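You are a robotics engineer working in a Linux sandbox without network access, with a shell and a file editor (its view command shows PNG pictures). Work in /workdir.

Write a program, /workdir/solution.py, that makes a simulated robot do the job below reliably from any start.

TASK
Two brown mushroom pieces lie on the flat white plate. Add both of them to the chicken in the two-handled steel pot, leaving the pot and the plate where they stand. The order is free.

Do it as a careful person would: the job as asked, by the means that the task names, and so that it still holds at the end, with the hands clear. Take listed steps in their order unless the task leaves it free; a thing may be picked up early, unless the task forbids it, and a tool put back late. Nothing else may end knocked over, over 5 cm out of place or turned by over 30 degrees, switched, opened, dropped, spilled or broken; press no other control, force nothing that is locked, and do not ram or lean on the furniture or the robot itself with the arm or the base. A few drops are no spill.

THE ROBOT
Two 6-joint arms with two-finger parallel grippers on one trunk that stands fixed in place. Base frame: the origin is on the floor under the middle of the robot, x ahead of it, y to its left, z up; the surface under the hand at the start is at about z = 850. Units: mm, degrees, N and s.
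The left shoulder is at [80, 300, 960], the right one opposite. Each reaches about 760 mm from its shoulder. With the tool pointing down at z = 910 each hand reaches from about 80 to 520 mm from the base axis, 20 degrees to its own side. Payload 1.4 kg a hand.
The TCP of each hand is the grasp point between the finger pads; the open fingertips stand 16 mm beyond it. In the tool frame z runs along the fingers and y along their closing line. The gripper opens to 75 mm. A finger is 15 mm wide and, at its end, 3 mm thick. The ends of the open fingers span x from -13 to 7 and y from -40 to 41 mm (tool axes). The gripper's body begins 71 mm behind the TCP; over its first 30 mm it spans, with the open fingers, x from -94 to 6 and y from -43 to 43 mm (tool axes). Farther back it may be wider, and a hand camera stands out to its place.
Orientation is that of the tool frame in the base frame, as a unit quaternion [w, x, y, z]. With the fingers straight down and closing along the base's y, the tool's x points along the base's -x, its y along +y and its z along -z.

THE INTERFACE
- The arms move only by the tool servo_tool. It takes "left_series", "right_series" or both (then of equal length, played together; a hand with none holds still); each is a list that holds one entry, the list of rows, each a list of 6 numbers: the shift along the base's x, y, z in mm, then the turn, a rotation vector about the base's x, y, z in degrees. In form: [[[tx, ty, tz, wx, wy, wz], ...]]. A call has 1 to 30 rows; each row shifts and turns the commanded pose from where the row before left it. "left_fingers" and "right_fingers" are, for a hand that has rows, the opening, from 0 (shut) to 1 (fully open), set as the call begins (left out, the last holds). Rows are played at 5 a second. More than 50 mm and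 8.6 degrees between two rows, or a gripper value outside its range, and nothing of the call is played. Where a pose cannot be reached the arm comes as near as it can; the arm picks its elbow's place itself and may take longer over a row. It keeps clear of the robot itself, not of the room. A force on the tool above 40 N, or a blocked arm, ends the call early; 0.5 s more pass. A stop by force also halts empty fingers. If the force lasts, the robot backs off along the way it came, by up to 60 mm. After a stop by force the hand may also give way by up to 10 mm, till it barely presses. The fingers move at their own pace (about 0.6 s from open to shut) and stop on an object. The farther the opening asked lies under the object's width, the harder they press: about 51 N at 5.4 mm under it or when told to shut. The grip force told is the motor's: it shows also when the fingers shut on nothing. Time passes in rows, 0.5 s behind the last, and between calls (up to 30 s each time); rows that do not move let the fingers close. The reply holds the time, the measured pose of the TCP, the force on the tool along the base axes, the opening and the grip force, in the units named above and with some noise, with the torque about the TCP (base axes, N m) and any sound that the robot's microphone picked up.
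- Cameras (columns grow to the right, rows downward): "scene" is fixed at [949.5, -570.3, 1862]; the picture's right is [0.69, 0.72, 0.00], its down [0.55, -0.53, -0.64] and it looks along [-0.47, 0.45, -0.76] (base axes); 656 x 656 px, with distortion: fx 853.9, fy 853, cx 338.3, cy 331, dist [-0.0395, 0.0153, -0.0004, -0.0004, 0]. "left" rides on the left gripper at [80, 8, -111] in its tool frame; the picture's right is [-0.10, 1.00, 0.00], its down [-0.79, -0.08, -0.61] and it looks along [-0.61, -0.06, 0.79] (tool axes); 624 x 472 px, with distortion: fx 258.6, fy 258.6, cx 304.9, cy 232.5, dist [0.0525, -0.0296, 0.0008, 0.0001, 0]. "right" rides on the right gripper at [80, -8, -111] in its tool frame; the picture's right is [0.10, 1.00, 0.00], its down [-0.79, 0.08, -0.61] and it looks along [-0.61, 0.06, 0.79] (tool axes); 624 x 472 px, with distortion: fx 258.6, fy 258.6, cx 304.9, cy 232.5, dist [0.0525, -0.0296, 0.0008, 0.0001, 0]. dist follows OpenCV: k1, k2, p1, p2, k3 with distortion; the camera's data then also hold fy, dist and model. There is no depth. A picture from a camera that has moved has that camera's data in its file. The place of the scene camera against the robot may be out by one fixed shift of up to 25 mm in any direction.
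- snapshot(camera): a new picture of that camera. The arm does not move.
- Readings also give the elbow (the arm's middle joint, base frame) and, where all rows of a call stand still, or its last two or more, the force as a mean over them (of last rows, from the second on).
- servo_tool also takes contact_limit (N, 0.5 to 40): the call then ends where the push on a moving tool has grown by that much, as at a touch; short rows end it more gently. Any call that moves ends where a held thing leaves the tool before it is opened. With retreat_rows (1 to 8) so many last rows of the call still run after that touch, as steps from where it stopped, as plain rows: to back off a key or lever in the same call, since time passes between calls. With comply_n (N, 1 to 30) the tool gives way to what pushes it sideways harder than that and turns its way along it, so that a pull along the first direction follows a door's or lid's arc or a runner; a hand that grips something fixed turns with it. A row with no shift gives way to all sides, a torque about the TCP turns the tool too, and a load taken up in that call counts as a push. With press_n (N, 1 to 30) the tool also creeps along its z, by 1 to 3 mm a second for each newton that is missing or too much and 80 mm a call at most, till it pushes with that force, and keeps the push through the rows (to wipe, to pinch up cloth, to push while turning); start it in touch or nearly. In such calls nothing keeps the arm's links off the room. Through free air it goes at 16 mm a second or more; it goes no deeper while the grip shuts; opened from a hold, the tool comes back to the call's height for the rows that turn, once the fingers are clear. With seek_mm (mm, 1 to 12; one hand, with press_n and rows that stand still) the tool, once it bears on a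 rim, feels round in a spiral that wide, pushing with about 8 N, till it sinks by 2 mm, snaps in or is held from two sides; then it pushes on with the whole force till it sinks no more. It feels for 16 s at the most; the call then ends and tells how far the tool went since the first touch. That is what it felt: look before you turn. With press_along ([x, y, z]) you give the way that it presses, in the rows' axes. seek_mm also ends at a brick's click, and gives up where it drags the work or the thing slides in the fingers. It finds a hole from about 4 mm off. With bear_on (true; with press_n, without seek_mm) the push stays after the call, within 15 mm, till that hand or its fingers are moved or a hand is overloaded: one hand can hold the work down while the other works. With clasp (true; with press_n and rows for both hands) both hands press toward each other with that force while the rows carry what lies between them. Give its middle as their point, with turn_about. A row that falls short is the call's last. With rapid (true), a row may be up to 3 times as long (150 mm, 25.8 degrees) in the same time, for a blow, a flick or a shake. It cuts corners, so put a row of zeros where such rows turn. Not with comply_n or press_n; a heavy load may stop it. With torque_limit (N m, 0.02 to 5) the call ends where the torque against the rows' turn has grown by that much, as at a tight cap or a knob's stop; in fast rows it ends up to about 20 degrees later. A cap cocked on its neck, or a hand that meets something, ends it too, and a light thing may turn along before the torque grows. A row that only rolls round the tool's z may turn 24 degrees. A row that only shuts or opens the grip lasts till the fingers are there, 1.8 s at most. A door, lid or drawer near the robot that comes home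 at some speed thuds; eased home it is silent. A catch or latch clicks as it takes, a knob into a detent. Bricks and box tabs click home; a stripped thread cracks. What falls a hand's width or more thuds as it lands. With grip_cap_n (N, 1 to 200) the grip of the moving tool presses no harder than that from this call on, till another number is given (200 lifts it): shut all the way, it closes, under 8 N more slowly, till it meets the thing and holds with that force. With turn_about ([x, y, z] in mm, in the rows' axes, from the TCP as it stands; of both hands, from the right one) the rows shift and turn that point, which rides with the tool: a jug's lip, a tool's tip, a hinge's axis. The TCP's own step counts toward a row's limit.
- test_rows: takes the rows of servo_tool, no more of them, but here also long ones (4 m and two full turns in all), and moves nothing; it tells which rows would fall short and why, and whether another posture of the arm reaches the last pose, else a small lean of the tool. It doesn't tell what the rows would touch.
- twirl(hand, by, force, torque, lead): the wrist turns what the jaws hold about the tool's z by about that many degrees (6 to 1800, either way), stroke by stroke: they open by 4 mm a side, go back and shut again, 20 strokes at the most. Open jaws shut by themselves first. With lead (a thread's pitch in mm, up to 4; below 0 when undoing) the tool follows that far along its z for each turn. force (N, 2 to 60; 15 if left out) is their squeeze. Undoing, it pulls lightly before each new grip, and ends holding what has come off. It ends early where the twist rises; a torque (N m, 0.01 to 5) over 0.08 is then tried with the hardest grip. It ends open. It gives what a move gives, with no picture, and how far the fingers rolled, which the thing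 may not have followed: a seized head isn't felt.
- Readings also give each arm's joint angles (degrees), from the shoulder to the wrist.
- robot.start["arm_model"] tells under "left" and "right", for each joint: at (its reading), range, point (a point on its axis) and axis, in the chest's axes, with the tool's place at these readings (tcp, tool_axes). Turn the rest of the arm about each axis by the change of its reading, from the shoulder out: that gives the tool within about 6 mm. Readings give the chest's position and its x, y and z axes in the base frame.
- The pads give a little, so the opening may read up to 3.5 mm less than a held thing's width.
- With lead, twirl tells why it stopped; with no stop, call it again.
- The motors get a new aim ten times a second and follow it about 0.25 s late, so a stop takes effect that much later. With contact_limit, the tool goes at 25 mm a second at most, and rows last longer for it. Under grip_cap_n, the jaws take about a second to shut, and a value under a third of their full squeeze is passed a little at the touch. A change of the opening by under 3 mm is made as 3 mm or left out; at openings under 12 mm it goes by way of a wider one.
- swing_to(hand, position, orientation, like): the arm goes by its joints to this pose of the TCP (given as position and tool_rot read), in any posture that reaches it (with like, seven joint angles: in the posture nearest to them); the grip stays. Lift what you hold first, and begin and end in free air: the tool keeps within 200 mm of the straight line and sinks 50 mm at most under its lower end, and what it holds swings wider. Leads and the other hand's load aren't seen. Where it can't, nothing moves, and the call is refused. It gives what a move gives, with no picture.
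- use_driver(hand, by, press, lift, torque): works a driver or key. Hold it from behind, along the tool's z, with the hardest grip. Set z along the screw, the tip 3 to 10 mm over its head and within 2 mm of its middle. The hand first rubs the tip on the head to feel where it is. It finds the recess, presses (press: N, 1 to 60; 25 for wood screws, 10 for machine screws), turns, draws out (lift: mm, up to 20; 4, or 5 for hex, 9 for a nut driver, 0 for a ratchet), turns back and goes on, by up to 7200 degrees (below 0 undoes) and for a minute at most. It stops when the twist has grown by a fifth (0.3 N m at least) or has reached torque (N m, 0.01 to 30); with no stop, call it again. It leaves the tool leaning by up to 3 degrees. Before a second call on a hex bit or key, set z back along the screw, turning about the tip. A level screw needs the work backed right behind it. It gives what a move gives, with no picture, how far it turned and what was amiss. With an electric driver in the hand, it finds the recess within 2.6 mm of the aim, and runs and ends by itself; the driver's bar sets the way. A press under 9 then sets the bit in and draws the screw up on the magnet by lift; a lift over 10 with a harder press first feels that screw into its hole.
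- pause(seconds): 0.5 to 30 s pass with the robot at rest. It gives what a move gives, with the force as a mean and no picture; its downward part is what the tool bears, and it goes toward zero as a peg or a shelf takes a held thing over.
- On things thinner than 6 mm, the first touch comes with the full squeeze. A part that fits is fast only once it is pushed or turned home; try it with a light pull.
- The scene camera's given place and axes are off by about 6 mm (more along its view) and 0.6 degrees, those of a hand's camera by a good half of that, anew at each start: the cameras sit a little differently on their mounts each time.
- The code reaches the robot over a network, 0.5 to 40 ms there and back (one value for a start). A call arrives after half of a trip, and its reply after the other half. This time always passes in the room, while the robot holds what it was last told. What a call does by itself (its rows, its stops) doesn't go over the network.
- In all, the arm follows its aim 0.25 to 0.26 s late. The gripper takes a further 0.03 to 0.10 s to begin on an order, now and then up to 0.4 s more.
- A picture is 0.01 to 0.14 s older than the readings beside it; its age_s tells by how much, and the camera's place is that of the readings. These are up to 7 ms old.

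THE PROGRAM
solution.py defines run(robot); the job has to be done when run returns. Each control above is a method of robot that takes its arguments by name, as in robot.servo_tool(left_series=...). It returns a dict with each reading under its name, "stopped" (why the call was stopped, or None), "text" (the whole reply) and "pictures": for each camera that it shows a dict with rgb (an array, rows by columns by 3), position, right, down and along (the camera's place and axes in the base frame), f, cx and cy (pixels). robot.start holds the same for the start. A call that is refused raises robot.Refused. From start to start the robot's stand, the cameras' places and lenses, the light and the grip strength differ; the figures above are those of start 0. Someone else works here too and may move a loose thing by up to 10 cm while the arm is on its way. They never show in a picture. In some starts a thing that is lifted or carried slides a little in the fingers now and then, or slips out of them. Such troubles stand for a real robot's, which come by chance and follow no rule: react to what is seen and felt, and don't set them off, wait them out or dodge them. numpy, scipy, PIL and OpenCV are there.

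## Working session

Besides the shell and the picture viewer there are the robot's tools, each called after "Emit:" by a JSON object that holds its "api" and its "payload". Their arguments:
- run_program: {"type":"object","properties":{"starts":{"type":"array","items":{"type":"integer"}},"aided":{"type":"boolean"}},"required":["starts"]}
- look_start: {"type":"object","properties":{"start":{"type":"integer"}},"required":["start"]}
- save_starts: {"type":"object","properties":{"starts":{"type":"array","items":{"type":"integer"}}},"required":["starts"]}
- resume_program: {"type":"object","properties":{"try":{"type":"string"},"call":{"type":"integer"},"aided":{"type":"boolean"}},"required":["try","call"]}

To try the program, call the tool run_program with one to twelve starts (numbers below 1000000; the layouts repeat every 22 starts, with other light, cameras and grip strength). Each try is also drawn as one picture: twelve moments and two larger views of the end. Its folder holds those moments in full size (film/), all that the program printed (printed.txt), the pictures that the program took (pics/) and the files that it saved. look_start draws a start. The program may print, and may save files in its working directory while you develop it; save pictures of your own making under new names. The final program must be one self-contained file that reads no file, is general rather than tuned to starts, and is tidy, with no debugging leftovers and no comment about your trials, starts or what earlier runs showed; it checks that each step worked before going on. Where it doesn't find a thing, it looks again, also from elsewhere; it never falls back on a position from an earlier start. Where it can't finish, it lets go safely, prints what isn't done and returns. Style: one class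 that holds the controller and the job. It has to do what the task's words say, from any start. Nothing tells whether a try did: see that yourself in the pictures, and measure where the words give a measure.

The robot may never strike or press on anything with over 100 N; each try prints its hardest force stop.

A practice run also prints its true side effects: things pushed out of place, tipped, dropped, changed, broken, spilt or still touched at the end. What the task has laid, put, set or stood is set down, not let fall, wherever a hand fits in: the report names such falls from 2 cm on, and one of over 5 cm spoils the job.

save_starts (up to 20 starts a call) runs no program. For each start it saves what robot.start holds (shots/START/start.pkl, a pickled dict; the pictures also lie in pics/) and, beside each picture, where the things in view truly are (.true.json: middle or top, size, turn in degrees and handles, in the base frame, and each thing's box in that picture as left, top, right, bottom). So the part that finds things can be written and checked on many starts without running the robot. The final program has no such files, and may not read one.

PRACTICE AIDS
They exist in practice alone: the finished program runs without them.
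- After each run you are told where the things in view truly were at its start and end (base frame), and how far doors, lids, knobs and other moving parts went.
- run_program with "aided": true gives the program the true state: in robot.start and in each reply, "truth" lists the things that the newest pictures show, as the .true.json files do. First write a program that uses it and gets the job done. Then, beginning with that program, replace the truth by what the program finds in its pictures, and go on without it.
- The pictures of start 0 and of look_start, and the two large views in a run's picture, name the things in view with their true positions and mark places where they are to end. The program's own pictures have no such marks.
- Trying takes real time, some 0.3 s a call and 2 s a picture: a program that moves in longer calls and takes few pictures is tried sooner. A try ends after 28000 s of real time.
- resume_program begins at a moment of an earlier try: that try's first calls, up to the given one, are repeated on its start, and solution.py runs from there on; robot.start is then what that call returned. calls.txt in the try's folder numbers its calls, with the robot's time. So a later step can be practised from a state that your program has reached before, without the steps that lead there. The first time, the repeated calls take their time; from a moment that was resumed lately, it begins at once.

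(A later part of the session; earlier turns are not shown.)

```bash
cd /workdir && cat dev/job.py
```

```text
"""Adds the two mushroom pieces on the plate to the chicken in the steel pot."""
from types import SimpleNamespace

import cv2
import numpy as np
from scipy import ndimage
from scipy.optimize import least_squares
from scipy.spatial.transform import Rotation

UP = np.array([0.0, 0.0, 1.0])


def unit(v):
    return v / np.linalg.norm(v, axis=-1, keepdims=True)


def level_gap(a, b):
    return np.linalg.norm((a - b)[..., :2], axis=-1)


def matrix(rotvec):
    return cv2.Rodrigues(np.asarray(rotvec, float))[0]


def rotvec(turn):
    return Rotation.from_matrix(turn).as_rotvec()


def heading(yaw):
    return np.array([np.cos(np.radians(yaw)), np.sin(np.radians(yaw)), 0.0])


def attitude(yaw, tilt, roll=0.0):
    """Tool axes: fingers down, swung forward by tilt towards yaw, rolled about themselves."""
    return Rotation.from_euler("ZYZ", [yaw, -tilt, roll], degrees=True).as_matrix() @ np.diag([-1.0, 1, -1])


def disc(radius):
    y, x = np.mgrid[-radius:radius + 1, -radius:radius + 1]
    return (x * x + y * y <= radius * radius + 1).astype(np.uint8)


class MushroomJob:
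    """Poses are those of the right hand's fingertips, in mm in the base frame; a turn holds the tool's axes."""

    PIECES = 2
    ATTEMPTS = 12
    COUNTER = 850.0
    LYING = COUNTER + 13                    # height of the middle of a piece that lies about
    RIM = COUNTER + 100                     # first guess at the height of the pot's rim
    FULL_OPENING = 75.0
    GRIP_N = 4.0
    TIP = np.array([6.5, 0.0, 15.0])        # the fingers' lowest corner, from the TCP in tool axes
    JOINTS = [0, 1, 3, 4, 5, 6]
    CELL = 2.0                              # mm a cell of the heap's height map
    APPROACH = 140, 75, 30                  # places to look from, back along the fingers from the grasp
    SURVEY = ((110, 0, 27, 25), (80, -15, 29, 50), (70, -15, 29, 75),  # behind and beside the pot, tilt, roll
              (100, 10, 29, 0), (80, 15, 29, -40), (110, 30, 29, -10))

    def __init__(self, robot):
        self.robot = robot
        self.state = robot.start
        self.sift = cv2.SIFT_create(1200, contrastThreshold=0.02)
        self.views, self.pairs = [], []
        self.untouched_since = 0
        self.error = np.zeros(6)
        self.pot = self.plate = self.held = None
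        self.stirred = True
        self.added = 0
        self.load_arm()
        self.calibrate_camera()

    # ---- the job

    def run(self):
        self.make_room()
        trouble = None
        for _ in range(self.ATTEMPTS):
            try:
                if self.finished():
                    trouble = None
                    break
            except (RuntimeError, self.robot.Refused) as setback:
                trouble = setback
                print(f"Setback: {setback}")
                self.back_off()
        if self.held:
            self.put_back()
        self.clear_hand()
        if trouble or self.added < self.PIECES:
            print(f"Not done: {min(self.added, self.PIECES)} of {self.PIECES} pieces seen to be in the pot; "
                  f"{trouble or 'no other piece was found outside it'}.")
        else:
            print("Both mushroom pieces are in the pot.")

    def finished(self):
        """Adds the next piece to the pot, or tells that none is left outside."""
        if self.stirred:
            self.survey_pot()
        if not self.held:
            pieces = self.find_pieces()
            if not pieces:
                return True
            self.pick(pieces)
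        self.set_down()
        return False

    def make_room(self):
        self.state = self.robot.servo_tool(left_series=[[[-10, 10, 20, 0, 0, 0]] * 6 + [[-5, 15, 0, 0, 0, 0]] * 4])
        self.back_off()

    def places(self, hints):
        """Where to look: at the hints, then all round the shoulder."""
        yield from hints
        for yaw in (20, 50, -10, 75):
            yield self.pivots[0] + 520 * heading(yaw)

    def look_at(self, place):
        yaw = self.bearing(place)
        tip = self.pivots[0] + np.clip(level_gap(place, self.pivots[0]) - 80, 250, 520) * heading(yaw)
        self.travel(np.r_[tip[:2], self.safe_height() + 25], attitude(yaw, 27))
        return self.look()

    def find_pot(self):
        """The middle of the pot's rim, roughly."""
        if self.pot and self.pot_in_place(self.look()):
            return self.pot.centre
        rim = self.find_rim(self.look_from_outside())
        for place in self.places([rim.centre] if rim else []):
            if rim := self.find_rim(self.look_at(place - 70 * heading(self.bearing(place)))):
                return rim.centre
        raise RuntimeError("the pot is nowhere to be seen")

    def survey_pot(self):
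        """Measures the rim and the heap of food, and counts a piece as added where the heap has grown."""
        if not self.held:
            self.set_fingers(0)
        centre, views = self.find_pot(), []
        yaw = self.bearing(centre)
        for back, side, tilt, roll in self.SURVEY:
            tip = centre - back * heading(yaw) + side * heading(yaw + 90) + 95 * UP
            self.travel(tip, attitude(yaw, tilt, roll))
            views.append(self.look())
        pot = SimpleNamespace(views=views, rims=[rim for rim in map(self.find_rim, views) if rim])
        if len(pot.rims) < 3 or self.fit_rim(pot) > 2.0:
            raise RuntimeError("the pictures of the pot's rim disagree")
        before, self.pot, self.stirred = self.pot, pot, False
        if before and not self.held and self.growth(before, pot) > 7.0:
            self.added += 1

    def find_pieces(self):
        """The pieces outside the pot, the nearest first; looks further afield while one is missing."""
        self.set_fingers(self.FULL_OPENING)
        hints = [seen.point for view in self.views[self.untouched_since:] for seen in self.loose(view)][-1:]
        if self.plate is not None:
            hints += [self.plate, (self.plate + self.pot.centre) / 2]
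        for place in hints:
            if found := self.loose(self.look_at(place)):
                return self.take_note(found)
        hints = [seen.point for seen in self.loose(self.look_from_outside())]
        for place in self.places(hints) if self.added < self.PIECES else hints:
            if found := self.loose(self.look_at(place)):
                return self.take_note(found)
        return []

    def take_note(self, sightings):
        pieces = sorted(map(self.locate, sightings), key=lambda piece: level_gap(piece.centre, self.pivots[0]))
        if self.plate is None:
            self.plate = np.mean([piece.centre for piece in pieces], 0)
        return pieces

    def pick(self, pieces):
        piece, turn = self.plan_grasp(pieces)
        self.set_fingers(self.breadth(piece, turn) + 24)
        for back in self.APPROACH:
            self.travel(self.grasp_point(piece, turn) - back * turn[:, 2], turn)
            piece = self.follow(piece, self.look())
        self.untouched_since = len(self.views)
        self.lower(self.grasp_point(piece, turn), turn)
        self.set_fingers(0)
        if not self.gripping():
            raise RuntimeError("the fingers shut on nothing")
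        tip, turn = self.pose()
        self.held = SimpleNamespace(tip=tip, turn=turn, overhang=max(0.0, tip[2] - piece.centre[2] + 7))
        self.move(tip + 50 * UP, turn, pace=15.0)

    def set_down(self):
        spot, turn = self.plan_set_down()
        self.travel(np.r_[(self.pot.centre + spot)[:2], self.safe_height()], turn)
        self.stirred = True
        if not self.pot_in_place(self.look()):
            raise RuntimeError("the pot is no longer where it was")
        self.move(self.pot.centre + spot + 28 * UP, turn, pace=15.0)
        self.look()
        self.lower(self.pot.centre + spot, turn)
        self.let_go()

    def let_go(self):
        """Opens a little, rises, and makes sure that nothing has come along."""
        held, self.held = self.held, None
        self.set_fingers(self.state["right_gripper_width"] + 12)
        self.rise()
        self.set_fingers(0)
        if self.gripping():
            self.held = held
            raise RuntimeError("the piece has stayed between the fingers")

    def put_back(self):
        try:
            self.travel(self.held.tip + 25 * UP, self.held.turn)
            self.lower(self.held.tip, self.held.turn)
            self.let_go()
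        except (RuntimeError, self.robot.Refused) as setback:
            print(f"The piece could not be put back: {setback}")

    def back_off(self):
        try:
            self.rise()
        except (RuntimeError, self.robot.Refused) as setback:
            print(f"The hand could not rise freely: {setback}")

    def clear_hand(self):
        yaw = self.bearing(self.pose()[0])
        try:
            self.travel(self.pivots[0] + 330 * heading(yaw) + 70 * UP, attitude(yaw, 15))
            self.set_fingers(self.FULL_OPENING)
        except (RuntimeError, self.robot.Refused) as setback:
            print(f"The hand could not draw back: {setback}")

    # ---- planning

    @staticmethod
    def breadth(piece, turn):
        return 4 * np.sqrt(max(turn[:, 1] @ piece.shape @ turn[:, 1], 9.0))

    @staticmethod
    def grasp_point(piece, turn):
        return piece.centre - 2.5 * np.cross(turn[:, 1], UP) - 4.0 * UP

    def hand_points(self, tip, turn, opening):
        """Points on the outside of the fingers, the gripper's body and the camera."""
        half = opening / 2
        sides = ((0, half + 3, -6), (-12, half + 3, -6), (0, half + 13, -35), (-30, half + 13, -35), (0, half + 28, -75),
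                 (-55, half + 28, -75), (0, 45, -90), (-50, 45, -90), (-100, 45, -90), (-100, 0, -90), (0, 0, -90))
        points = [(x, side * y, z) for x, y, z in sides for side in (-1, 1)]
        points += [self.mount + 15 * side * axis for axis in np.eye(3) for side in (-1, 1)]
        points += [self.mount * (share, share, 1) for share in (0.25, 0.5, 0.75)]
        return tip + np.array(points) @ turn.T

    def crowding(self, points):
        """A cost for hand points near the pot's wall or where its handles may be; endless if they would touch."""
        out, above = level_gap(points, self.pot.centre) - self.pot.radius - 3, points[..., 2] - self.pot.centre[2]
        wall = np.hypot(out, np.maximum(above, 0)).min()
        handles = np.hypot(np.maximum(np.abs(out - 28) - 28, 0), np.maximum(np.abs(above + 3) - 6, 0)).min()
        return np.inf if wall < 10 else max(0, 22 - wall) + max(0, 12 - handles)

    def best_turn(self, tip, cost):
        """The cheapest turn with which the arm reaches a point, or None."""
        bearing = self.bearing(tip)
        options = sorted((cost(attitude(bearing + yaw, tilt), yaw, tilt), yaw, tilt)
                         for yaw in range(-70, 71, 7) for tilt in range(14, 47, 4))
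        turns = (attitude(bearing + yaw, tilt) for price, yaw, tilt in options if price < np.inf)
        return next((turn for turn in turns if self.reaches(tip, turn)), None)

    def plan_grasp(self, pieces):
        """Takes a piece across its narrow side, with room for the hand all the way down."""
        for piece in pieces:
            def cost(turn, yaw, tilt):
                breadth = self.breadth(piece, turn)
                hand = self.hand_points(self.grasp_point(piece, turn), turn, breadth + 24)
                way = hand - np.arange(0, self.APPROACH[0], 15)[:, None, None] * turn[:, 2]
                jostle = sum(max(0, 25 - np.linalg.norm(hand - other.centre, axis=1).min())
                             for other in pieces if other is not piece)
                return breadth + 0.1 * abs(tilt - 30) + 0.04 * abs(yaw) + self.crowding(way) + jostle

            turn = self.best_turn(piece.centre, cost)
            if turn is not None:
                return piece, turn
        raise RuntimeError("the piece lies where the hand cannot take it")

    def plan_set_down(self):
        """The spot, from the rim's middle, where a piece can tumble least, and the turn that gets there."""
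        heap = self.map_heap(self.pot)
        y, x = np.mgrid[-10:11, -10:11] * self.CELL
        touch = ndimage.grey_dilation(heap.heights, structure=-(x * x + y * y) / 100, footprint=disc(10))
        rest = ndimage.grey_erosion(ndimage.grey_dilation(heap.heights, footprint=disc(3)), footprint=disc(11))
        out, beyond = np.linalg.norm(heap.cells, axis=-1), heap.cells @ heading(self.bearing(self.pot.centre))[:2]
        costs = ndimage.gaussian_filter(touch - rest + 10.0 * heap.unseen, 1.5) + 0.05 * out + 0.2 * np.maximum(beyond, 0)
        costs[out > self.pot.radius - 45] = np.inf
        held_tilt = np.degrees(np.arccos(-self.held.turn[2, 2]))
        while costs.min() < np.inf:
            cell = np.unravel_index(costs.argmin(), costs.shape)
            spot = np.r_[heap.cells[cell], touch[cell] + self.held.overhang + 1]

            def cost(turn, yaw, tilt):
                hand = self.hand_points(self.pot.centre + spot, turn, self.state["right_gripper_width"] + 12)
                return 0.2 * abs(tilt - held_tilt) + 0.1 * abs(yaw) + self.crowding(hand)

            turn = self.best_turn(self.pot.centre + spot, cost)
            if turn is not None:
                return spot - 2.5 * np.cross(turn[:, 1], UP), turn
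            costs[level_gap(heap.cells, spot[:2]) < 15] = np.inf
        raise RuntimeError("the hand reaches no place in the pot")

    # ---- arm model

    def load_arm(self):
        model, chest = self.state["arm_model"]["right"], np.array(self.state["chest position"])
        self.zero = np.radians(model["at"])[self.JOINTS]
        self.limits = np.radians(model["range"])[self.JOINTS] + np.radians([4.0, -4.0])
        self.limits[2, 0] += np.radians(14.0)
        self.pivots = np.array(model["point"])[self.JOINTS] + chest
        self.hinges = unit(np.array(model["axis"])[self.JOINTS])
        self.zero_turn = Rotation.from_matrix(np.transpose(model["tool_axes"])).as_matrix()
        self.zero_tip = model["tcp"] + chest + self.zero_turn @ self.TIP

    def forward(self, joints):
        turn, shift, pivots, hinges = np.eye(3), np.zeros(3), [], []
        for pivot, hinge, angle in zip(self.pivots, self.hinges, joints - self.zero):
            pivots.append(turn @ pivot + shift)
            hinges.append(turn @ hinge)
            turn = turn @ matrix(hinge * angle)
            shift = pivots[-1] - turn @ pivot
        tip = turn @ self.zero_tip + shift
        jacobian = np.vstack([np.cross(hinges, tip - np.array(pivots)).T, np.transpose(hinges)])
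        return tip, turn @ self.zero_turn, jacobian

    def solve(self, tip, turn, joints):
        """Joint angles nearest to a pose as read, and how far they miss it."""
        weight = np.array([1, 1, 1, 60, 60, 60.0])
        for _ in range(30):
            here, axes, jacobian = self.forward(joints)
            miss = weight * np.r_[tip - here, rotvec(turn @ axes.T)]
            if np.linalg.norm(miss) < 0.1:
< truncated lines 336-510 >
...      view.hand = self.hand_mask(view)
        points, marks = self.sift.detectAndCompute(cv2.cvtColor(picture["rgb"], cv2.COLOR_RGB2GRAY), 1 - view.hand)
        view.rays = self.sight_lines(view, [p.pt for p in points])
        view.marks = np.sqrt(marks / marks.sum(1, keepdims=True))
        apart = [np.linalg.norm(v.place - view.place) for v in self.views]
        unlike = [d + 150 * np.linalg.norm(v.axes[:, 2] - view.axes[:, 2]) for d, v in zip(apart, self.views)]
        for i in [i for i in np.argsort(unlike) if apart[i] > 15][:5]:
            self.pairs.append((i, len(self.views), *self.match(self.views[i], view)))
        self.views.append(view)
        self.adjust()
        self.error = view.error.copy()
        if self.pot:
            self.fit_rim(self.pot)
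        view.pieces = self.sightings(view)
        return view

    def place_view(self, view):
        view.tip, view.turn = view.read_tip + view.error[:3], matrix(view.error[3:]) @ view.read_turn
        view.place, view.axes = view.tip + view.turn @ self.mount, view.turn @ self.mount_axes

    def hand_mask(self, view):
        half = self.state["right_gripper_width"] / 2
        beyond = 22 if self.held else 3
        outline = [(x, side * y, z) for side in (-1, 1) for x, y, z in
                   ((0, half + 3 + beyond / 3, beyond), (0, half + 28, -62), (0, 55, -85), (0, 55, -150))]
        corners = self.project(view, view.tip + np.array(outline) @ view.turn.T)
        mask = np.zeros(view.grey.shape, np.uint8)
        return cv2.fillConvexPoly(mask, cv2.convexHull(corners.astype(np.int32)), 1)

    @staticmethod
    def match(a, b):
        """Rays to the features that two pictures share, where they roughly meet."""
        ray_a, ray_b, base = a.rays @ a.axes.T, b.rays @ b.axes.T, b.place - a.place
        meet = (np.abs(unit(np.cross(base, ray_a)) @ ray_b.T) < 0.06) & \
               (ray_a @ ray_b.T > np.cos(0.06 + np.linalg.norm(base) / 130))
        likeness = np.where(meet, a.marks @ b.marks.T, 0)
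        second, best = np.partition(likeness, -2, axis=1)[:, -2:].T
        partner = likeness.argmax(1)
        good = (likeness.argmax(0)[partner] == np.arange(len(partner))) & (best > 0.9) & (1 - best < 0.5 * (1 - second))
        return a.rays[good], b.rays[partner[good]]

    def adjust(self):
        """Fits the pose error of each hand picture so that matched rays meet; the error varies smoothly with posture."""
        count = len(self.views)
        tips, turns = np.array([v.read_tip for v in self.views]), np.array([v.read_turn for v in self.views])
        posture = np.c_[tips / 200, turns.reshape(count, 9) / 1.5]
        near = np.exp(-0.5 * ((posture[:, None] - posture) ** 2).sum(2))
        spread = np.kron(4.0 ** 2 + 3.0 ** 2 * near + 0.8 ** 2 * np.eye(count), np.diag([1, 1, 1, 0, 0, 0]))
        spread += np.kron(0.04 ** 2 + 0.017 ** 2 * near + 0.003 ** 2 * np.eye(count), np.diag([0, 0, 0, 1, 1, 1]))
        on_hand = np.concatenate([0 * turns, 0.025 * turns], 1).reshape(6 * count, 3)
        prior = np.linalg.inv(spread + on_hand @ on_hand.T)
        for tolerance in np.r_[np.geomspace(0.02, 0.002, 7), 0.002, 0.002]:
            errors = np.concatenate([v.error for v in self.views])
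            normal, slope = prior.copy(), prior @ errors
            for i, j, ray_a, ray_b in self.pairs:
                a, b = self.views[i], self.views[j]
                ray_a, ray_b, length = ray_a @ a.axes.T, ray_b @ b.axes.T, np.linalg.norm(b.place - a.place)
                base = (b.place - a.place) / length
                side_a, side_b, plane = np.cross(base, ray_a), np.cross(base, ray_b), np.cross(ray_a, ray_b)
                scale = np.sqrt((side_a ** 2 + side_b ** 2).sum(1) + 1e-3)
                gap = plane @ base
                by_shift = (plane - gap[:, None] * base) / length
                jacobian = np.c_[-by_shift, np.cross(side_b, ray_a) - np.cross(a.place - a.tip, by_shift),
                                 by_shift, np.cross(ray_b, side_a) + np.cross(b.place - b.tip, by_shift)] / scale[:, None]
                gap = gap / scale
                weighted = jacobian.T / (1 + (gap / tolerance) ** 2) ** 2 / max(tolerance, 0.004) ** 2
                index = np.r_[6 * i:6 * i + 6, 6 * j:6 * j + 6]
                normal[np.ix_(index, index)] += weighted @ jacobian
                slope[index] += weighted @ gap
            for view, error in zip(self.views, (errors - np.linalg.solve(normal, slope)).reshape(count, 6)):
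                view.error = error
                self.place_view(view)

    # ---- the pot

    def find_rim(self, view):
        """The edge of the largest brown patch of a pot's size, where a bright rim bounds it; its place is rough."""
        sizes = np.bincount(view.blobs.ravel())[1:]
        for label in 1 + np.argsort(-sizes)[:3]:
            patch = view.blobs == label
            edge = max(cv2.findContours(patch.astype(np.uint8), cv2.RETR_EXTERNAL, cv2.CHAIN_APPROX_NONE)[0], key=len)[:, 0]
            hull = cv2.convexHull(edge)
            outer = np.array([cv2.pointPolygonTest(hull, (int(x), int(y)), True) < 2 for x, y in edge])
            bright = cv2.dilate(view.grey, disc(3))[edge[:, 1], edge[:, 0]] > 0.55
            inside = (edge > 1).all(1) & (edge < np.array(patch.shape[::-1]) - 2).all(1)
            edge = edge[outer & bright & inside][::2]
            if len(edge) < 30 or np.median(view.warmth[patch]) < 0.18:
                continue
            rays = self.sight_lines(view, edge)
            centre, radius = cv2.minEnclosingCircle(self.on_level(view, rays, self.RIM)[:, :2].astype(np.float32))
            rim = SimpleNamespace(view=view, rays=rays, centre=np.r_[centre, self.RIM], radius=radius)
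            if 60 < radius < 160 and level_gap(rim.centre, self.pivots[0]) < 800:
                return rim
        return None

    def fit_rim(self, pot):
        """Gives the pot the level circle that the rays to its rim touch; returns the typical misfit."""
        def misfit(circle):
            points = np.vstack([self.on_level(rim.view, rim.rays, circle[2]) for rim in pot.rims])
            return np.r_[level_gap(points, circle[:3]) - circle[3], (circle[2] - self.RIM) / 20]

        fit = least_squares(misfit, np.median([[*rim.centre, rim.radius] for rim in pot.rims], 0), loss="soft_l1")
        pot.centre, pot.radius = fit.x[:3], fit.x[3]
        return np.median(np.abs(fit.fun))

    def pot_in_place(self, view):
        rim = self.find_rim(view)
        if not rim:
            return False
        spans = level_gap(self.on_level(view, rim.rays, self.pot.centre[2]), self.pot.centre)
        return np.median(np.abs(spans - self.pot.radius)) < 5.0

    def heap_points(self, pot, view):
        """Points on the food, by sweeping a level plane and comparing the picture with others."""
        centre, radius = pot.centre, pot.radius
        others = sorted(pot.views, key=lambda other: np.linalg.norm(other.place - view.place))[1:3]
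        rim = self.project(view, centre + (radius - 3) * np.array([heading(yaw) for yaw in range(0, 360, 10)]))
        mask = cv2.fillPoly(np.zeros_like(view.hand), [rim.astype(np.int32)], 1) > view.hand
        if not mask.any():
            return np.zeros((0, 3))
        box = ndimage.find_objects(mask.astype(np.uint8))[0]
        y, x = np.mgrid[box]
        rays = self.sight_lines(view, np.stack([x, y], -1)).reshape(*x.shape, 3)
        heights = np.arange(self.COUNTER, centre[2] + 6, 1.5)

        def contrast(image):
            image = np.sqrt(np.clip(image, 0, 0.8))
            return image - cv2.GaussianBlur(image, (0, 0), 3.0)

        def window(image):
            return cv2.GaussianBlur(image, (0, 0), 2.2)

        own, scores = contrast(view.grey[box]), []
        for height in heights:
            points = self.on_level(view, rays, height)
            score = 0
            for other in others:
                seen = contrast(cv2.remap(other.grey, self.project(other, points).astype(np.float32), None, cv2.INTER_LINEAR))
                score += window(own * seen) / np.sqrt((window(own * own) + 2e-5) * (window(seen * seen) + 2e-5))
            scores.append(np.where(level_gap(points, centre) < radius, score / len(others), 0))
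        scores = ndimage.gaussian_filter1d(np.array(scores), 0.7, axis=0)
        height = heights[scores.argmax(0)]
        sure = mask[box] & (scores.max(0) > 0.6) & (np.abs(height - ndimage.median_filter(height, 5)) < 4)
        return self.on_level(view, rays[sure], height[sure][:, None])

    def map_heap(self, pot):
        """The heights of the food on a grid, all measured from the middle of the rim."""
        half = int(pot.radius / self.CELL) + 1
        cells = self.CELL * np.moveaxis(np.mgrid[-half:half + 1, -half:half + 1], 0, -1)
        maps = np.full((len(pot.views), *cells.shape[:2]), np.nan)
        for heights, view in zip(maps, pot.views):
            points = self.heap_points(pot, view) - pot.centre
            np.fmax.at(heights, tuple(np.round(points[:, :2].T / self.CELL).astype(int) + half), points[:, 2])
        unseen = np.isfinite(maps).sum(0) < 2
        if unseen.mean() > 0.7:
            self.stirred = True
            raise RuntimeError("the food in the pot does not show well")
        nearest = ndimage.distance_transform_edt(unseen, return_distances=False, return_indices=True)
        heights = np.nanmedian(np.where(unseen, 0, maps), 0)[tuple(nearest)]
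        return SimpleNamespace(cells=cells, heights=ndimage.median_filter(heights, 3), unseen=unseen)

    def growth(self, before, after):
        """By how much the heap has risen between two surveys, over a patch of a piece's size."""
        old, new = self.map_heap(before), self.map_heap(after)
        cells = np.moveaxis(new.cells, -1, 0) / self.CELL + len(old.cells) // 2
        rise = new.heights - ndimage.map_coordinates(old.heights, cells, order=1, mode="nearest")
        inner = np.linalg.norm(new.cells, axis=-1) < after.radius - 30
        return ndimage.median_filter(rise, footprint=disc(4))[inner].max() - np.median(rise[inner])

    # ---- the pieces

    def sightings(self, view):
        """Dark brown patches of a piece's size that lie alone on something light."""
        ground = cv2.medianBlur((200 * np.minimum(view.grey, 1.0)).astype(np.uint8), 15)
        ground = cv2.morphologyEx(ground, cv2.MORPH_CLOSE, np.ones((91, 91), np.uint8)) / 200
        dark = (view.grey * (1 - 3 * np.maximum(view.warmth, 0)) < 0.4 * ground).astype(np.uint8)
        labels, found = ndimage.label(cv2.morphologyEx(dark, cv2.MORPH_CLOSE, disc(1)))[0], []
        for label, box in enumerate(ndimage.find_objects(labels), 1):
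            if not all(6 < side.start < side.stop < size - 6 for side, size in zip(box, labels.shape)):
                continue
            box = tuple(slice(side.start - 6, side.stop + 6) for side in box)
            patch = (labels[box] == label).astype(np.uint8)
            if not 20 < patch.sum() < 12000 or np.percentile(view.warmth[box][patch > 0], 70) < 0.08:
                continue
            cv2.fillConvexPoly(patch, cv2.convexHull(cv2.findNonZero(patch)), 1)
            ring = cv2.dilate(patch, disc(6)) > cv2.dilate(patch, disc(2))
            rays = self.sight_lines(view, np.argwhere(patch)[:, ::-1] + (box[1].start, box[0].start))
            ray = unit(np.average(rays, 0, rays[:, 2] ** 3))
            point = self.on_level(view, ray, self.LYING)
            spread = np.cov(rays.T, aweights=rays[:, 2] ** 3)
            width, length = 4 * np.sqrt(np.abs(np.linalg.eigvalsh(spread)[1:])) * np.linalg.norm(point - view.place)
            if (8 < width < 45 and 11 < length < 70 and level_gap(point, self.pivots[0]) < 800
                    and np.median(view.grey[box][ring]) > 0.45 and np.median(view.warmth[box][ring]) < 0.08):
                found.append(SimpleNamespace(view=view, ray=ray, spread=spread, point=point))
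        return found

    def loose(self, view):
        """The sightings that are not of the pot, and not far from where the plate is known to be."""
        def outside(seen):
            way = np.linspace(self.on_level(view, seen.ray, self.pot.centre[2]), seen.point, 20)
            return level_gap(way, self.pot.centre).min() > self.pot.radius

        return [seen for seen in view.pieces if outside(seen) and (self.plate is None or level_gap(seen.point, self.plate) < 330)]

    def follow(self, piece, view):
        """The same piece, measured anew with the latest picture."""
        towards = (piece.centre - view.place) @ view.axes
        offsets = [np.linalg.norm(np.cross(seen.ray, towards)) for seen in view.pieces]
        if min(offsets, default=np.inf) > 10:
            self.untouched_since = len(self.views) - 1
            raise RuntimeError("the piece is no longer where it was")
        return self.locate(view.pieces[np.argmin(offsets)])

    def locate(self, sighting):
        """A piece's middle and shape, from one sighting and those earlier ones that agree with it."""
        def cone(seen, centre):
            ray = seen.view.axes @ seen.ray
            return (np.eye(3) - np.outer(ray, ray)) / (0.5 + 0.005 * np.linalg.norm(centre - seen.view.place)) ** 2

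        weight = np.outer(UP, UP) / 6.0 ** 2 + cone(sighting, sighting.point)
        centre, used = sighting.point, [sighting]
        for view in reversed(self.views[self.untouched_since:-1]):
            options = []
            for seen in view.pieces:
                own = cone(seen, centre)
                merged = np.linalg.solve(weight + own, weight @ centre + own @ view.place)
                strain = (merged - centre) @ weight @ (merged - centre) + (merged - view.place) @ own @ (merged - view.place)
                options.append((strain, merged, weight + own, seen))
            if options and min(option[0] for option in options) < 7:
                _, centre, weight, seen = min(options, key=lambda option: option[0])
                used.append(seen)
        return SimpleNamespace(centre=centre, shape=self.fit_shape(used, centre))

    @staticmethod
    def fit_shape(sightings, centre):
        """Second moments of the level ellipsoid whose outlines are like those seen."""
        parts = np.zeros((4, 3, 3))
        parts[0, 0, 0] = parts[1, 1, 1] = parts[2, 2, 2] = parts[3, 0, 1] = parts[3, 1, 0] = 1
        rows, values = [np.diag([0.02, 0.02, 0.5, 0.02])], [np.array([0.7, 0.7, 7.0, 0.0])]
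        for seen in sightings:
            distance, ray = np.linalg.norm(centre - seen.view.place), seen.view.axes @ seen.ray
            across = (np.eye(3) - np.outer(ray, ray)) * 150 / distance
            rows.append((across @ parts @ across).reshape(4, 9).T)
            values.append((seen.view.axes @ seen.spread @ seen.view.axes.T).ravel() * 150 ** 2)
        return np.tensordot(np.linalg.lstsq(np.vstack(rows), np.concatenate(values), rcond=None)[0], parts, 1)


def run(robot):
    MushroomJob(robot).run()
```

```bash
cd /workdir && cat dev/hook.py dev/build.sh && ls dev runs && cat solution.py | head -120
```

```text
# ---- development logging
import pickle as _pk, time as _tm
np.set_printoptions(precision=1, suppress=True, linewidth=220)
_L = []
def _log(*a): _L.append(' '.join(str(x) for x in a))
def _ang(turn):
    z = turn[:, 2]; return np.array([np.degrees(np.arctan2(-turn[1, 0], -turn[0, 0])), np.degrees(np.arccos(-z[2])), np.degrees(np.arcsin(turn[2, 1]))])
def _wrap(name, after=None, before=None):
    f = getattr(MushroomJob, name)
    def g(self, *a, **k):
        if before: before(self, *a, **k)
        r = f(self, *a, **k)
        if after: after(self, r, *a, **k)
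        return r
    setattr(MushroomJob, name, g)
def _mv(s, r, tip, turn, **k):
    p, t = s.pose(); _log(f"  t{s.state['time']:.1f} move", tip, _ang(turn), 'miss', p - tip, np.degrees(rotvec(t @ turn.T)), 'F', np.array(s.state['right_force']), 'w', s.state['right_gripper_width'], s.state['right_finger_force'])
def _fg(s, r, o): _log(f"  t{s.state['time']:.1f} fingers", round(float(o), 1), '->', s.state['right_gripper_width'], s.state['right_finger_force'], 'tip', s.pose()[0])
_wrap('move', _mv); _wrap('set_fingers', _fg)
_wrap('look', lambda s, r: _log('  look', len(s.views) - 1, 'err', s.error[:3], np.degrees(s.error[3:]), [p.point[:2] for p in r.pieces]))
_wrap('locate', lambda s, r, sg: _log('  locate', r.centre, 4 * np.sqrt(np.abs(np.linalg.eigvalsh(r.shape[:2, :2])))))
_wrap('growth', lambda s, r, b, a: _log('GROWTH', round(r, 1)))
_wrap('map_heap', lambda s, r, v: (_log('POT', v.centre, round(v.radius, 1), 'unseen', r.unseen.mean().round(2)), _H.append((r.heights, r.unseen, v.centre))))
_wrap('plan_grasp', lambda s, r, p: _log('GRASP', r[0].centre, _ang(r[1]), 'breadth', round(s.breadth(r[0], r[1]), 1)))
_wrap('plan_set_down', lambda s, r: _log('SPOT', r[0] + s.pot.centre, r[0], _ang(r[1]), 'overhang', round(s.held.overhang, 1), 'w', s.state['right_gripper_width']))
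_H = []
_wrap('lower', lambda s, r, tip, turn: _log('LOWERED', 'held' if s.held else 'open', s.pose()[0] - tip, np.array(s.state['right_force'])))
_DBG = __DBG__
if _DBG:
    _wrap('let_go', before=lambda s: s.robot.snapshot(camera='right'))
    _wrap('lower', after=lambda s, r, *a, **k: None if (k or s.held) else s.robot.snapshot(camera='right'))
def run(robot):
    _L.clear(); _H.clear()
    sv = robot.servo_tool
    job = MushroomJob(robot)
    _pl = job.play
    def play(rows, **o):
        try: _pl(rows, **o)
        except Exception as e:
            _log('STOP', repr(e), '|', job.state.get('text', '')[:900]); raise
    job.play = play
    try:
        job.run()
    finally:
        open('log.txt', 'w').write('\n'.join(_L))
        _pk.dump(_H, open('heaps.pkl', 'wb'))
#!/bin/bash
# usage: build.sh final|log|pics
cd /workdir
case $1 in
final) cp dev/job.py solution.py;;
log) cat dev/job.py > solution.py; sed 's/__DBG__/False/' dev/hook.py >> solution.py;;
pics) cat dev/job.py > solution.py; sed 's/__DBG__/True/' dev/hook.py >> solution.py;;
esac
python3 -c "import solution" && wc -l solution.py
dev:
ba.py
build.sh
crop.py
hook.py
job.py
kin.py
kin2.py
mont.py
seg.py
vis.py

runs:
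003_start2
004_start0
004_start1
004_start11
004_start14
004_start20
004_start7
005_start0
006_start1
006_start2
006_start3
006_start4
006_start5
006_start6
007_start1
008_start3
009_start1
010_start3
011_start1
012_start1
import numpy as np
def run(robot):
    Z=[[[0]*6]]; last=[robot.start]; sg=[1]
    def f(o,mv=False,**k):
        sg[0]*=-1
        t=last[0]['time']; r=robot.servo_tool(right_series=[[[0,0,2*sg[0],0,0,0]]] if mv else Z,right_fingers=o/75,**k); last[0]=r
        return f"[{o}:{r['time']-t:.1f}s {r['right_gripper_width']} f{r['right_finger_force']}]"
    def p():
        r=robot.pause(seconds=0.5); last[0]=r; return f"({r['right_gripper_width']})"
    out=[]
    def pr(*a): out.append(' '.join(a))
    pr('small steps nocap',f(40,grip_cap_n=200),*[f(40-0.5*i) for i in range(1,14)])
    pr('1mm steps nocap',f(30),*[f(30-i) for i in range(1,12)])
    pr('2mm steps nocap',f(40),*[f(40-2*i) for i in range(1,12)])
    pr('3mm steps nocap',f(44),*[f(44-3*i) for i in range(1,11)])
    pr('3mm steps moving',f(44),*[f(44-3*i,True)+p() for i in range(1,11)])
    pr('nocap 22->14.3 moving',*[(f(22),f(14.3,True)+p())[1] for i in range(12)])
    pr('nocap 18->14.3',*[(f(18),f(14.3))[1] for i in range(12)])
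    pr('cap2 22->14.3 moving',*[(f(22),f(14.3,True,grip_cap_n=2)+p())[1] for i in range(12)])
    pr('cap2 60->14.3',*[(f(60),f(14.3,grip_cap_n=2)+p())[1] for i in range(6)])
    pr('cap4 60->14.3',*[(f(60),f(14.3,grip_cap_n=4)+p())[1] for i in range(6)])
    pr('cap7 60->14.3',*[(f(60),f(14.3,grip_cap_n=7)+p())[1] for i in range(4)])
    pr('cap1 30->14.3',*[(f(30),f(14.3,grip_cap_n=1)+p())[1] for i in range(6)])
    pr('cap2 1mm steps',f(30,grip_cap_n=2),*[f(30-i) for i in range(1,12)])
    pr('cap2 shut',*[(f(20),f(0,grip_cap_n=2)+p())[1] for i in range(5)])
    open('out.txt','w').write('\n'.join(out))
```

```bash
cd /workdir && sed -n 318,515p dev/job.py; cat runs/012_start1/out.txt; cat runs/011_start1/out.txt 2>/dev/null | head -40
```

```text
        turn, shift, pivots, hinges = np.eye(3), np.zeros(3), [], []
        for pivot, hinge, angle in zip(self.pivots, self.hinges, joints - self.zero):
            pivots.append(turn @ pivot + shift)
            hinges.append(turn @ hinge)
            turn = turn @ matrix(hinge * angle)
            shift = pivots[-1] - turn @ pivot
        tip = turn @ self.zero_tip + shift
        jacobian = np.vstack([np.cross(hinges, tip - np.array(pivots)).T, np.transpose(hinges)])
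        return tip, turn @ self.zero_turn, jacobian

    def solve(self, tip, turn, joints):
        """Joint angles nearest to a pose as read, and how far they miss it."""
        weight = np.array([1, 1, 1, 60, 60, 60.0])
        for _ in range(30):
            here, axes, jacobian = self.forward(joints)
            miss = weight * np.r_[tip - here, rotvec(turn @ axes.T)]
            if np.linalg.norm(miss) < 0.1:
                break
            jacobian = jacobian * weight[:, None]
            pull = jacobian.T @ miss
            jacobian[:, (joints <= self.limits[:, 0]) & (pull < 0) | (joints >= self.limits[:, 1]) & (pull > 0)] = 0
            step = np.linalg.solve(jacobian.T @ jacobian + 5 * np.eye(6), jacobian.T @ miss)
            joints = np.clip(joints + step / max(1, 2 * np.abs(step).max()), *self.limits.T)
            if np.abs(step).max() < 1e-4:
                break
        return joints, np.linalg.norm(miss)

    def reaches(self, tip, turn):
        return self.solve(*self.as_read(tip, turn), self.zero)[1] < 0.3

    def bearing(self, point):
        return np.degrees(np.arctan2(*(point - self.pivots[0])[1::-1]))

    # ---- motion

    def read_pose(self):
        turn = Rotation.from_quat(np.roll(self.state["right_tool_rot"], -1)).as_matrix()
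        return self.state["right_position"] + turn @ self.TIP, turn

    def pose(self):
        tip, turn = self.read_pose()
        return tip + self.error[:3], matrix(self.error[3:]) @ turn

    def as_read(self, tip, turn):
        return tip - self.error[:3], matrix(-self.error[3:]) @ turn

    def gripping(self):
        return self.state["right_gripper_width"] > 4.0

    def play(self, rows, **options):
        self.state = self.robot.servo_tool(right_series=[np.asarray(rows, float).tolist()], **options)
        stopped = self.state["stopped"]
        if stopped and self.held:
            self.state = self.robot.pause(seconds=2.0)
        if self.held and not self.gripping():
            self.held = None
            self.stirred |= level_gap(self.pose()[0], self.pot.centre) < self.pot.radius + 40
            raise RuntimeError("the piece has slipped out of the fingers")
        if stopped:
            raise RuntimeError(f"the arm was stopped: {stopped}")

    def move(self, tip, turn, pace=30.0):
        """Takes the fingertips along a straight line; where the wrist runs out, the turn yields."""
        start, start_turn = self.read_pose()
        goal, goal_turn = self.as_read(tip, turn)
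        swing = rotvec(goal_turn @ start_turn.T)
        count = int(max(np.linalg.norm(goal - start) / pace, np.degrees(np.linalg.norm(swing)) / 5)) + 1
        shares = np.convolve(np.ones(count), [0.3, 0.4, 0.3]).cumsum() / count
        joints = np.radians(self.state["right_joint angles"])[self.JOINTS]
        rows, last, last_turn = [], start, start_turn
        for share in shares:
            here, axes = start + share * (goal - start), matrix(share * swing) @ start_turn
            joints, miss = self.solve(here, axes, joints)
            if miss > 0.3:
                here, axes, _ = self.forward(joints)
            row = np.r_[here - last - (axes - last_turn) @ self.TIP, np.degrees(rotvec(axes @ last_turn.T))]
            parts = int(max(np.linalg.norm(row[:3]) / 45, np.linalg.norm(row[3:]) / 8)) + 1
            rows += [row / parts] * parts
            last, last_turn = here, axes
        rows.append(np.zeros(6))
        for first in range(0, len(rows), 30):
            self.play(rows[first:first + 30])

    def lower(self, tip, turn):
        """Comes down to a point, and nudges the lagging joints on till they are there or the hand bears."""
        self.move(tip, turn, pace=12.0)
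        for allowed in (1.5, 2.5, 3.5, 4.5, 5.5):
            here, axes = self.pose()
            if level_gap(here, tip) > 6:
                self.move(tip, axes)
            elif here[2] - tip[2] > allowed and self.state["right_force"][2] < 6.0:
                self.move(np.r_[here[:2], tip[2]], axes)
            else:
                break
        if np.linalg.norm(self.pose()[0] - tip) > 14:
            raise RuntimeError("the hand does not get to its place")

    def set_fingers(self, opening):
        share = min(1.0, opening / self.FULL_OPENING)
        for _ in range(5):
            before = self.state["right_gripper_width"]
            self.play(np.zeros((2, 6)), right_fingers=share, grip_cap_n=self.GRIP_N)
            width = self.state["right_gripper_width"]
            if abs(width - before) < 0.5 or abs(width - share * self.FULL_OPENING) < 1.5:
                break

    def safe_height(self):
        return max(self.COUNTER + 135, self.pot.centre[2] + 38 if self.pot else 0)

    def rise(self):
        tip, turn = self.pose()
        if tip[2] < self.safe_height() - 10:
            self.move(np.r_[tip[:2], self.safe_height() + 15], turn, pace=20.0)

    def travel(self, tip, turn):
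        """Goes to a pose, over the height of the pot's rim unless the way is short."""
        here, axes = self.pose()
        if level_gap(tip, here) > 70 or np.linalg.norm(rotvec(turn @ axes.T)) > 0.4:
            self.rise()
            if tip[2] < self.safe_height() - 10:
                self.move(np.r_[tip[:2], self.safe_height()], turn)
        self.move(tip, turn)

    # ---- pictures

    def view(self, picture):
        colour = cv2.GaussianBlur(picture["rgb"].astype(np.float32), (0, 0), 0.7)
        level = colour.sum(2)
        colour /= np.median(colour[(level > np.percentile(level, 60)) & (colour.max(2) < 253)], 0)
        red, green, blue = colour.transpose(2, 0, 1)
        warmth = (red - blue) / (red + blue + 0.1)
        brown = ((warmth > 0.11) & (green - blue > 0.15 * (red - blue))).astype(np.uint8)
        brown = ndimage.binary_fill_holes(cv2.morphologyEx(brown, cv2.MORPH_CLOSE, disc(1)))
        return SimpleNamespace(
            grey=colour.mean(2), warmth=warmth, blobs=ndimage.label(brown)[0],
            lens=np.array([[picture["f"], 0, picture["cx"]], [0, picture["fy"], picture["cy"]], [0, 0, 1.0]]),
            dist=np.array(picture["dist"], float), place=np.array(picture["position"], float),
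            axes=Rotation.from_matrix(np.transpose([picture[k] for k in ("right", "down", "along")])).as_matrix())

    @staticmethod
    def project(view, points):
        x, y, z = np.moveaxis((points - view.place) @ view.axes, -1, 0)
        x, y = x / np.maximum(z, 1.0), y / np.maximum(z, 1.0)
        r2 = np.minimum(x * x + y * y, 2.6)
        k1, k2, p1, p2, k3 = view.dist
        gain = 1 + r2 * (k1 + r2 * (k2 + r2 * k3)) + 2 * (p1 * y + p2 * x)
        return np.stack([x * gain + p2 * r2, y * gain + p1 * r2], -1) * np.diag(view.lens)[:2] + view.lens[:2, 2]

    @staticmethod
    def sight_lines(view, pixels):
        """Unit rays through pixels, in the camera's axes."""
        flat = cv2.undistortPoints(np.reshape(pixels, (-1, 1, 2)).astype(float), view.lens, view.dist)[:, 0]
        return unit(np.c_[flat, np.ones(len(flat))])

    @staticmethod
    def on_level(view, rays, height):
        rays = rays @ view.axes.T
        return view.place + rays * ((height - view.place[2]) / np.minimum(rays[..., 2:], -1e-3))

    def calibrate_camera(self):
        """Finds the camera's place on the hand from where the two open fingertips show."""
        view = self.view(self.state["pictures"]["right"])
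        tip, turn = self.read_pose()
        self.mount, self.mount_axes = turn.T @ (view.place - tip), turn.T @ view.axes
        self.nominal_mount = self.mount
        span, rays = self.state["right_gripper_width"] + 3.4, []
        for side in (-0.5, 0.5):
            x, y = self.project(view, tip + side * span * turn[:, 1]).astype(int) - 22
            patch = cv2.resize(view.grey[y:y + 50, x:x + 44], None, fx=4, fy=4, interpolation=cv2.INTER_CUBIC)
            parts = ndimage.label(patch < (np.percentile(patch, 3) + np.median(patch[:40])) / 2)[0]
            rows, columns = np.nonzero(parts == 1 + np.bincount(parts.ravel())[1:].argmax())
            end = np.array([columns[rows < rows.min() + 6].mean() + 0.5, rows.min()]) / 4 - 0.5
            ray = self.mount_axes @ self.sight_lines(view, end + (x, y))[0]
            rays.append(ray / np.linalg.norm(ray[::2]))
        mount = -np.mean(rays, 0) * span / (rays[1][1] - rays[0][1])
        if np.linalg.norm(mount - self.mount) < 16:
            self.mount = mount

    def look_from_outside(self):
        view = self.view(self.robot.snapshot(camera="scene")["pictures"]["scene"])
        view.pieces = self.sightings(view)
        return view

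    def look(self):
        """Takes a hand picture and, by its overlap with earlier ones, finds where the hand truly is."""
        picture = self.robot.snapshot(camera="right")["pictures"]["right"]
        view = self.view(picture)
        view.read_turn = view.axes @ self.mount_axes.T
        view.read_tip = view.place - view.read_turn @ self.nominal_mount
        view.error = self.error.copy()
        self.place_view(view)
        view.hand = self.hand_mask(view)
        points, marks = self.sift.detectAndCompute(cv2.cvtColor(picture["rgb"], cv2.COLOR_RGB2GRAY), 1 - view.hand)
        view.rays = self.sight_lines(view, [p.pt for p in points])
        view.marks = np.sqrt(marks / marks.sum(1, keepdims=True))
        apart = [np.linalg.norm(v.place - view.place) for v in self.views]
        unlike = [d + 150 * np.linalg.norm(v.axes[:, 2] - view.axes[:, 2]) for d, v in zip(apart, self.views)]
        for i in [i for i in np.argsort(unlike) if apart[i] > 15][:5]:
small steps nocap [40:0.9s 40.0 f0.0] [39.5:0.7s 40.0 f0.1] [39.0:0.7s 40.0 f0.2] [38.5:0.7s 40.0 f0.0] [38.0:1.3s 37.1 f0.1] [37.5:0.7s 37.1 f0.1] [37.0:0.7s 37.1 f0.2] [36.5:0.7s 37.1 f0.0] [36.0:0.7s 37.1 f0.0] [35.5:0.7s 37.1 f0.0] [35.0:1.2s 33.9 f0.1] [34.5:0.7s 33.9 f0.1] [34.0:0.8s 33.9 f0.0] [33.5:0.7s 33.9 f0.1]
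1mm steps nocap [30:0.7s 30.1 f0.0] [29:0.7s 30.1 f0.0] [28:0.7s 26.9 f0.0] [27:0.7s 26.9 f0.0] [26:0.7s 26.9 f0.0] [25:1.3s 24.0 f0.1] [24:0.7s 24.0 f0.1] [23:0.7s 24.0 f0.1] [22:0.7s 21.1 f0.0] [21:0.7s 21.1 f0.0] [20:0.7s 21.1 f0.1] [19:1.2s 17.9 f0.0]
2mm steps nocap [40:0.9s 40.0 f0.0] [38:1.3s 37.1 f0.0] [36:0.7s 37.1 f0.2] [34:0.7s 33.9 f0.0] [32:1.2s 31.0 f0.0] [30:0.7s 31.0 f0.0] [28:1.2s 28.2 f0.1] [26:1.3s 25.0 f0.0] [24:0.7s 25.0 f0.1] [22:1.2s 22.1 f0.0] [20:0.7s 18.9 f0.0] [18:0.7s 18.9 f0.0]
3mm steps nocap [44:0.9s 44.2 f0.0] [41:1.2s 41.0 f0.1] [38:1.3s 38.1 f0.0] [35:1.2s 34.9 f0.1] [32:0.7s 32.0 f0.0] [29:0.7s 29.1 f0.1] [26:1.2s 25.9 f0.0] [23:1.2s 23.0 f0.1] [20:0.8s 19.8 f0.1] [17:0.7s 17.0 f0.0] [14:0.7s 14.1 f0.0]
3mm steps moving [44:0.9s 44.2 f0.1] [41:0.7s 41.0 f0.0](41.0) [38:1.2s 38.1 f0.1](38.1) [35:1.3s 34.9 f0.0](34.9) [32:1.2s 32.0 f0.0](32.0) [29:1.2s 29.1 f0.0](29.1) [26:0.7s 25.9 f0.0](25.9) [23:1.2s 23.0 f0.0](23.0) [20:1.3s 19.8 f0.0](19.8) [17:0.7s 17.0 f0.0](17.0) [14:0.7s 14.1 f0.0](14.1)
nocap 22->14.3 moving [14.3:0.7s 14.1 f0.0](14.1) [14.3:1.2s 14.1 f0.0](14.1) [14.3:0.7s 14.1 f0.2](14.1) [14.3:1.2s 14.1 f0.1](14.1) [14.3:1.2s 14.1 f0.0](14.1) [14.3:0.7s 14.1 f0.1](14.1) [14.3:0.7s 14.1 f0.1](14.1) [14.3:0.7s 14.1 f0.0](14.1) [14.3:1.2s 14.1 f0.1](14.1) [14.3:0.7s 14.1 f0.1](14.1) [14.3:0.7s 14.1 f0.1](14.1) [14.3:0.7s 14.1 f0.2](14.1)
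nocap 18->14.3 [14.3:1.3s 14.1 f0.0] [14.3:0.7s 14.1 f0.0] [14.3:0.7s 14.1 f0.0] [14.3:0.7s 14.1 f0.1] [14.3:1.2s 14.1 f0.1] [14.3:1.2s 14.1 f0.1] [14.3:1.2s 14.1 f0.1] [14.3:1.2s 14.1 f0.0] [14.3:1.2s 14.1 f0.1] [14.3:0.7s 14.1 f0.2] [14.3:1.2s 14.1 f0.1] [14.3:1.3s 14.1 f0.2]
cap2 22->14.3 moving [14.3:0.7s 15.0 f0.1](15.0) [14.3:0.7s 15.0 f0.1](15.0) [14.3:1.2s 15.0 f0.0](15.0) [14.3:1.2s 15.0 f0.1](15.0) [14.3:1.2s 15.0 f0.1](15.0) [14.3:1.2s 15.0 f0.1](15.0) [14.3:1.2s 15.0 f0.1](15.0) [14.3:1.2s 15.0 f0.1](15.0) [14.3:1.3s 13.1 f0.1](13.1) [14.3:1.2s 13.1 f0.0](13.1) [14.3:0.7s 15.0 f0.1](15.0) [14.3:1.2s 15.0 f0.1](15.0)
cap2 60->14.3 [14.3:3.7s 12.5 f0.0](13.8) [14.3:3.3s 15.0 f0.1](15.0) [14.3:3.3s 12.2 f0.1](12.2) [14.3:3.3s 12.2 f0.1](12.2) [14.3:3.6s 15.0 f0.0](15.0) [14.3:3.5s 13.4 f0.1](13.4)
cap4 60->14.3 [14.3:3.5s 15.4 f0.1](15.4) [14.3:3.5s 15.0 f0.0](15.0) [14.3:3.6s 14.1 f0.1](14.1) [14.3:3.5s 13.8 f0.2](13.8) [14.3:3.5s 14.4 f0.1](14.4) [14.3:3.3s 14.7 f0.0](14.7)
cap7 60->14.3 [14.3:3.5s 14.4 f0.0](14.4) [14.3:3.5s 13.8 f0.1](13.8) [14.3:3.5s 15.4 f0.1](15.4) [14.3:3.5s 13.8 f0.0](13.8)
cap1 30->14.3 [14.3:1.6s 13.8 f0.0](13.8) [14.3:1.5s 13.8 f0.2](13.8) [14.3:1.5s 13.8 f0.1](13.8) [14.3:1.5s 13.8 f0.1](13.8) [14.3:1.5s 13.8 f0.0](13.8) [14.3:1.5s 13.8 f0.2](13.8)
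cap2 1mm steps [30:0.9s 29.8 f0.1] [29:0.7s 29.8 f0.0] [28:1.2s 26.9 f0.0] [27:0.7s 26.9 f0.1] [26:0.7s 26.9 f0.0] [25:1.3s 25.9 f0.0] [24:0.7s 21.8 f0.0] [23:1.2s 21.8 f0.0] [22:0.7s 21.8 f0.1] [21:0.7s 21.8 f0.0] [20:1.2s 20.8 f0.0] [19:1.3s 19.8 f0.0]
cap2 shut [0:1.5s 0.0 f39.4](0.0) [0:1.5s 0.0 f31.6](0.0) [0:1.5s 0.0 f32.1](0.0) [0:1.7s 0.0 f10.9](0.0) [0:1.5s 0.0 f31.6](0.0)
```

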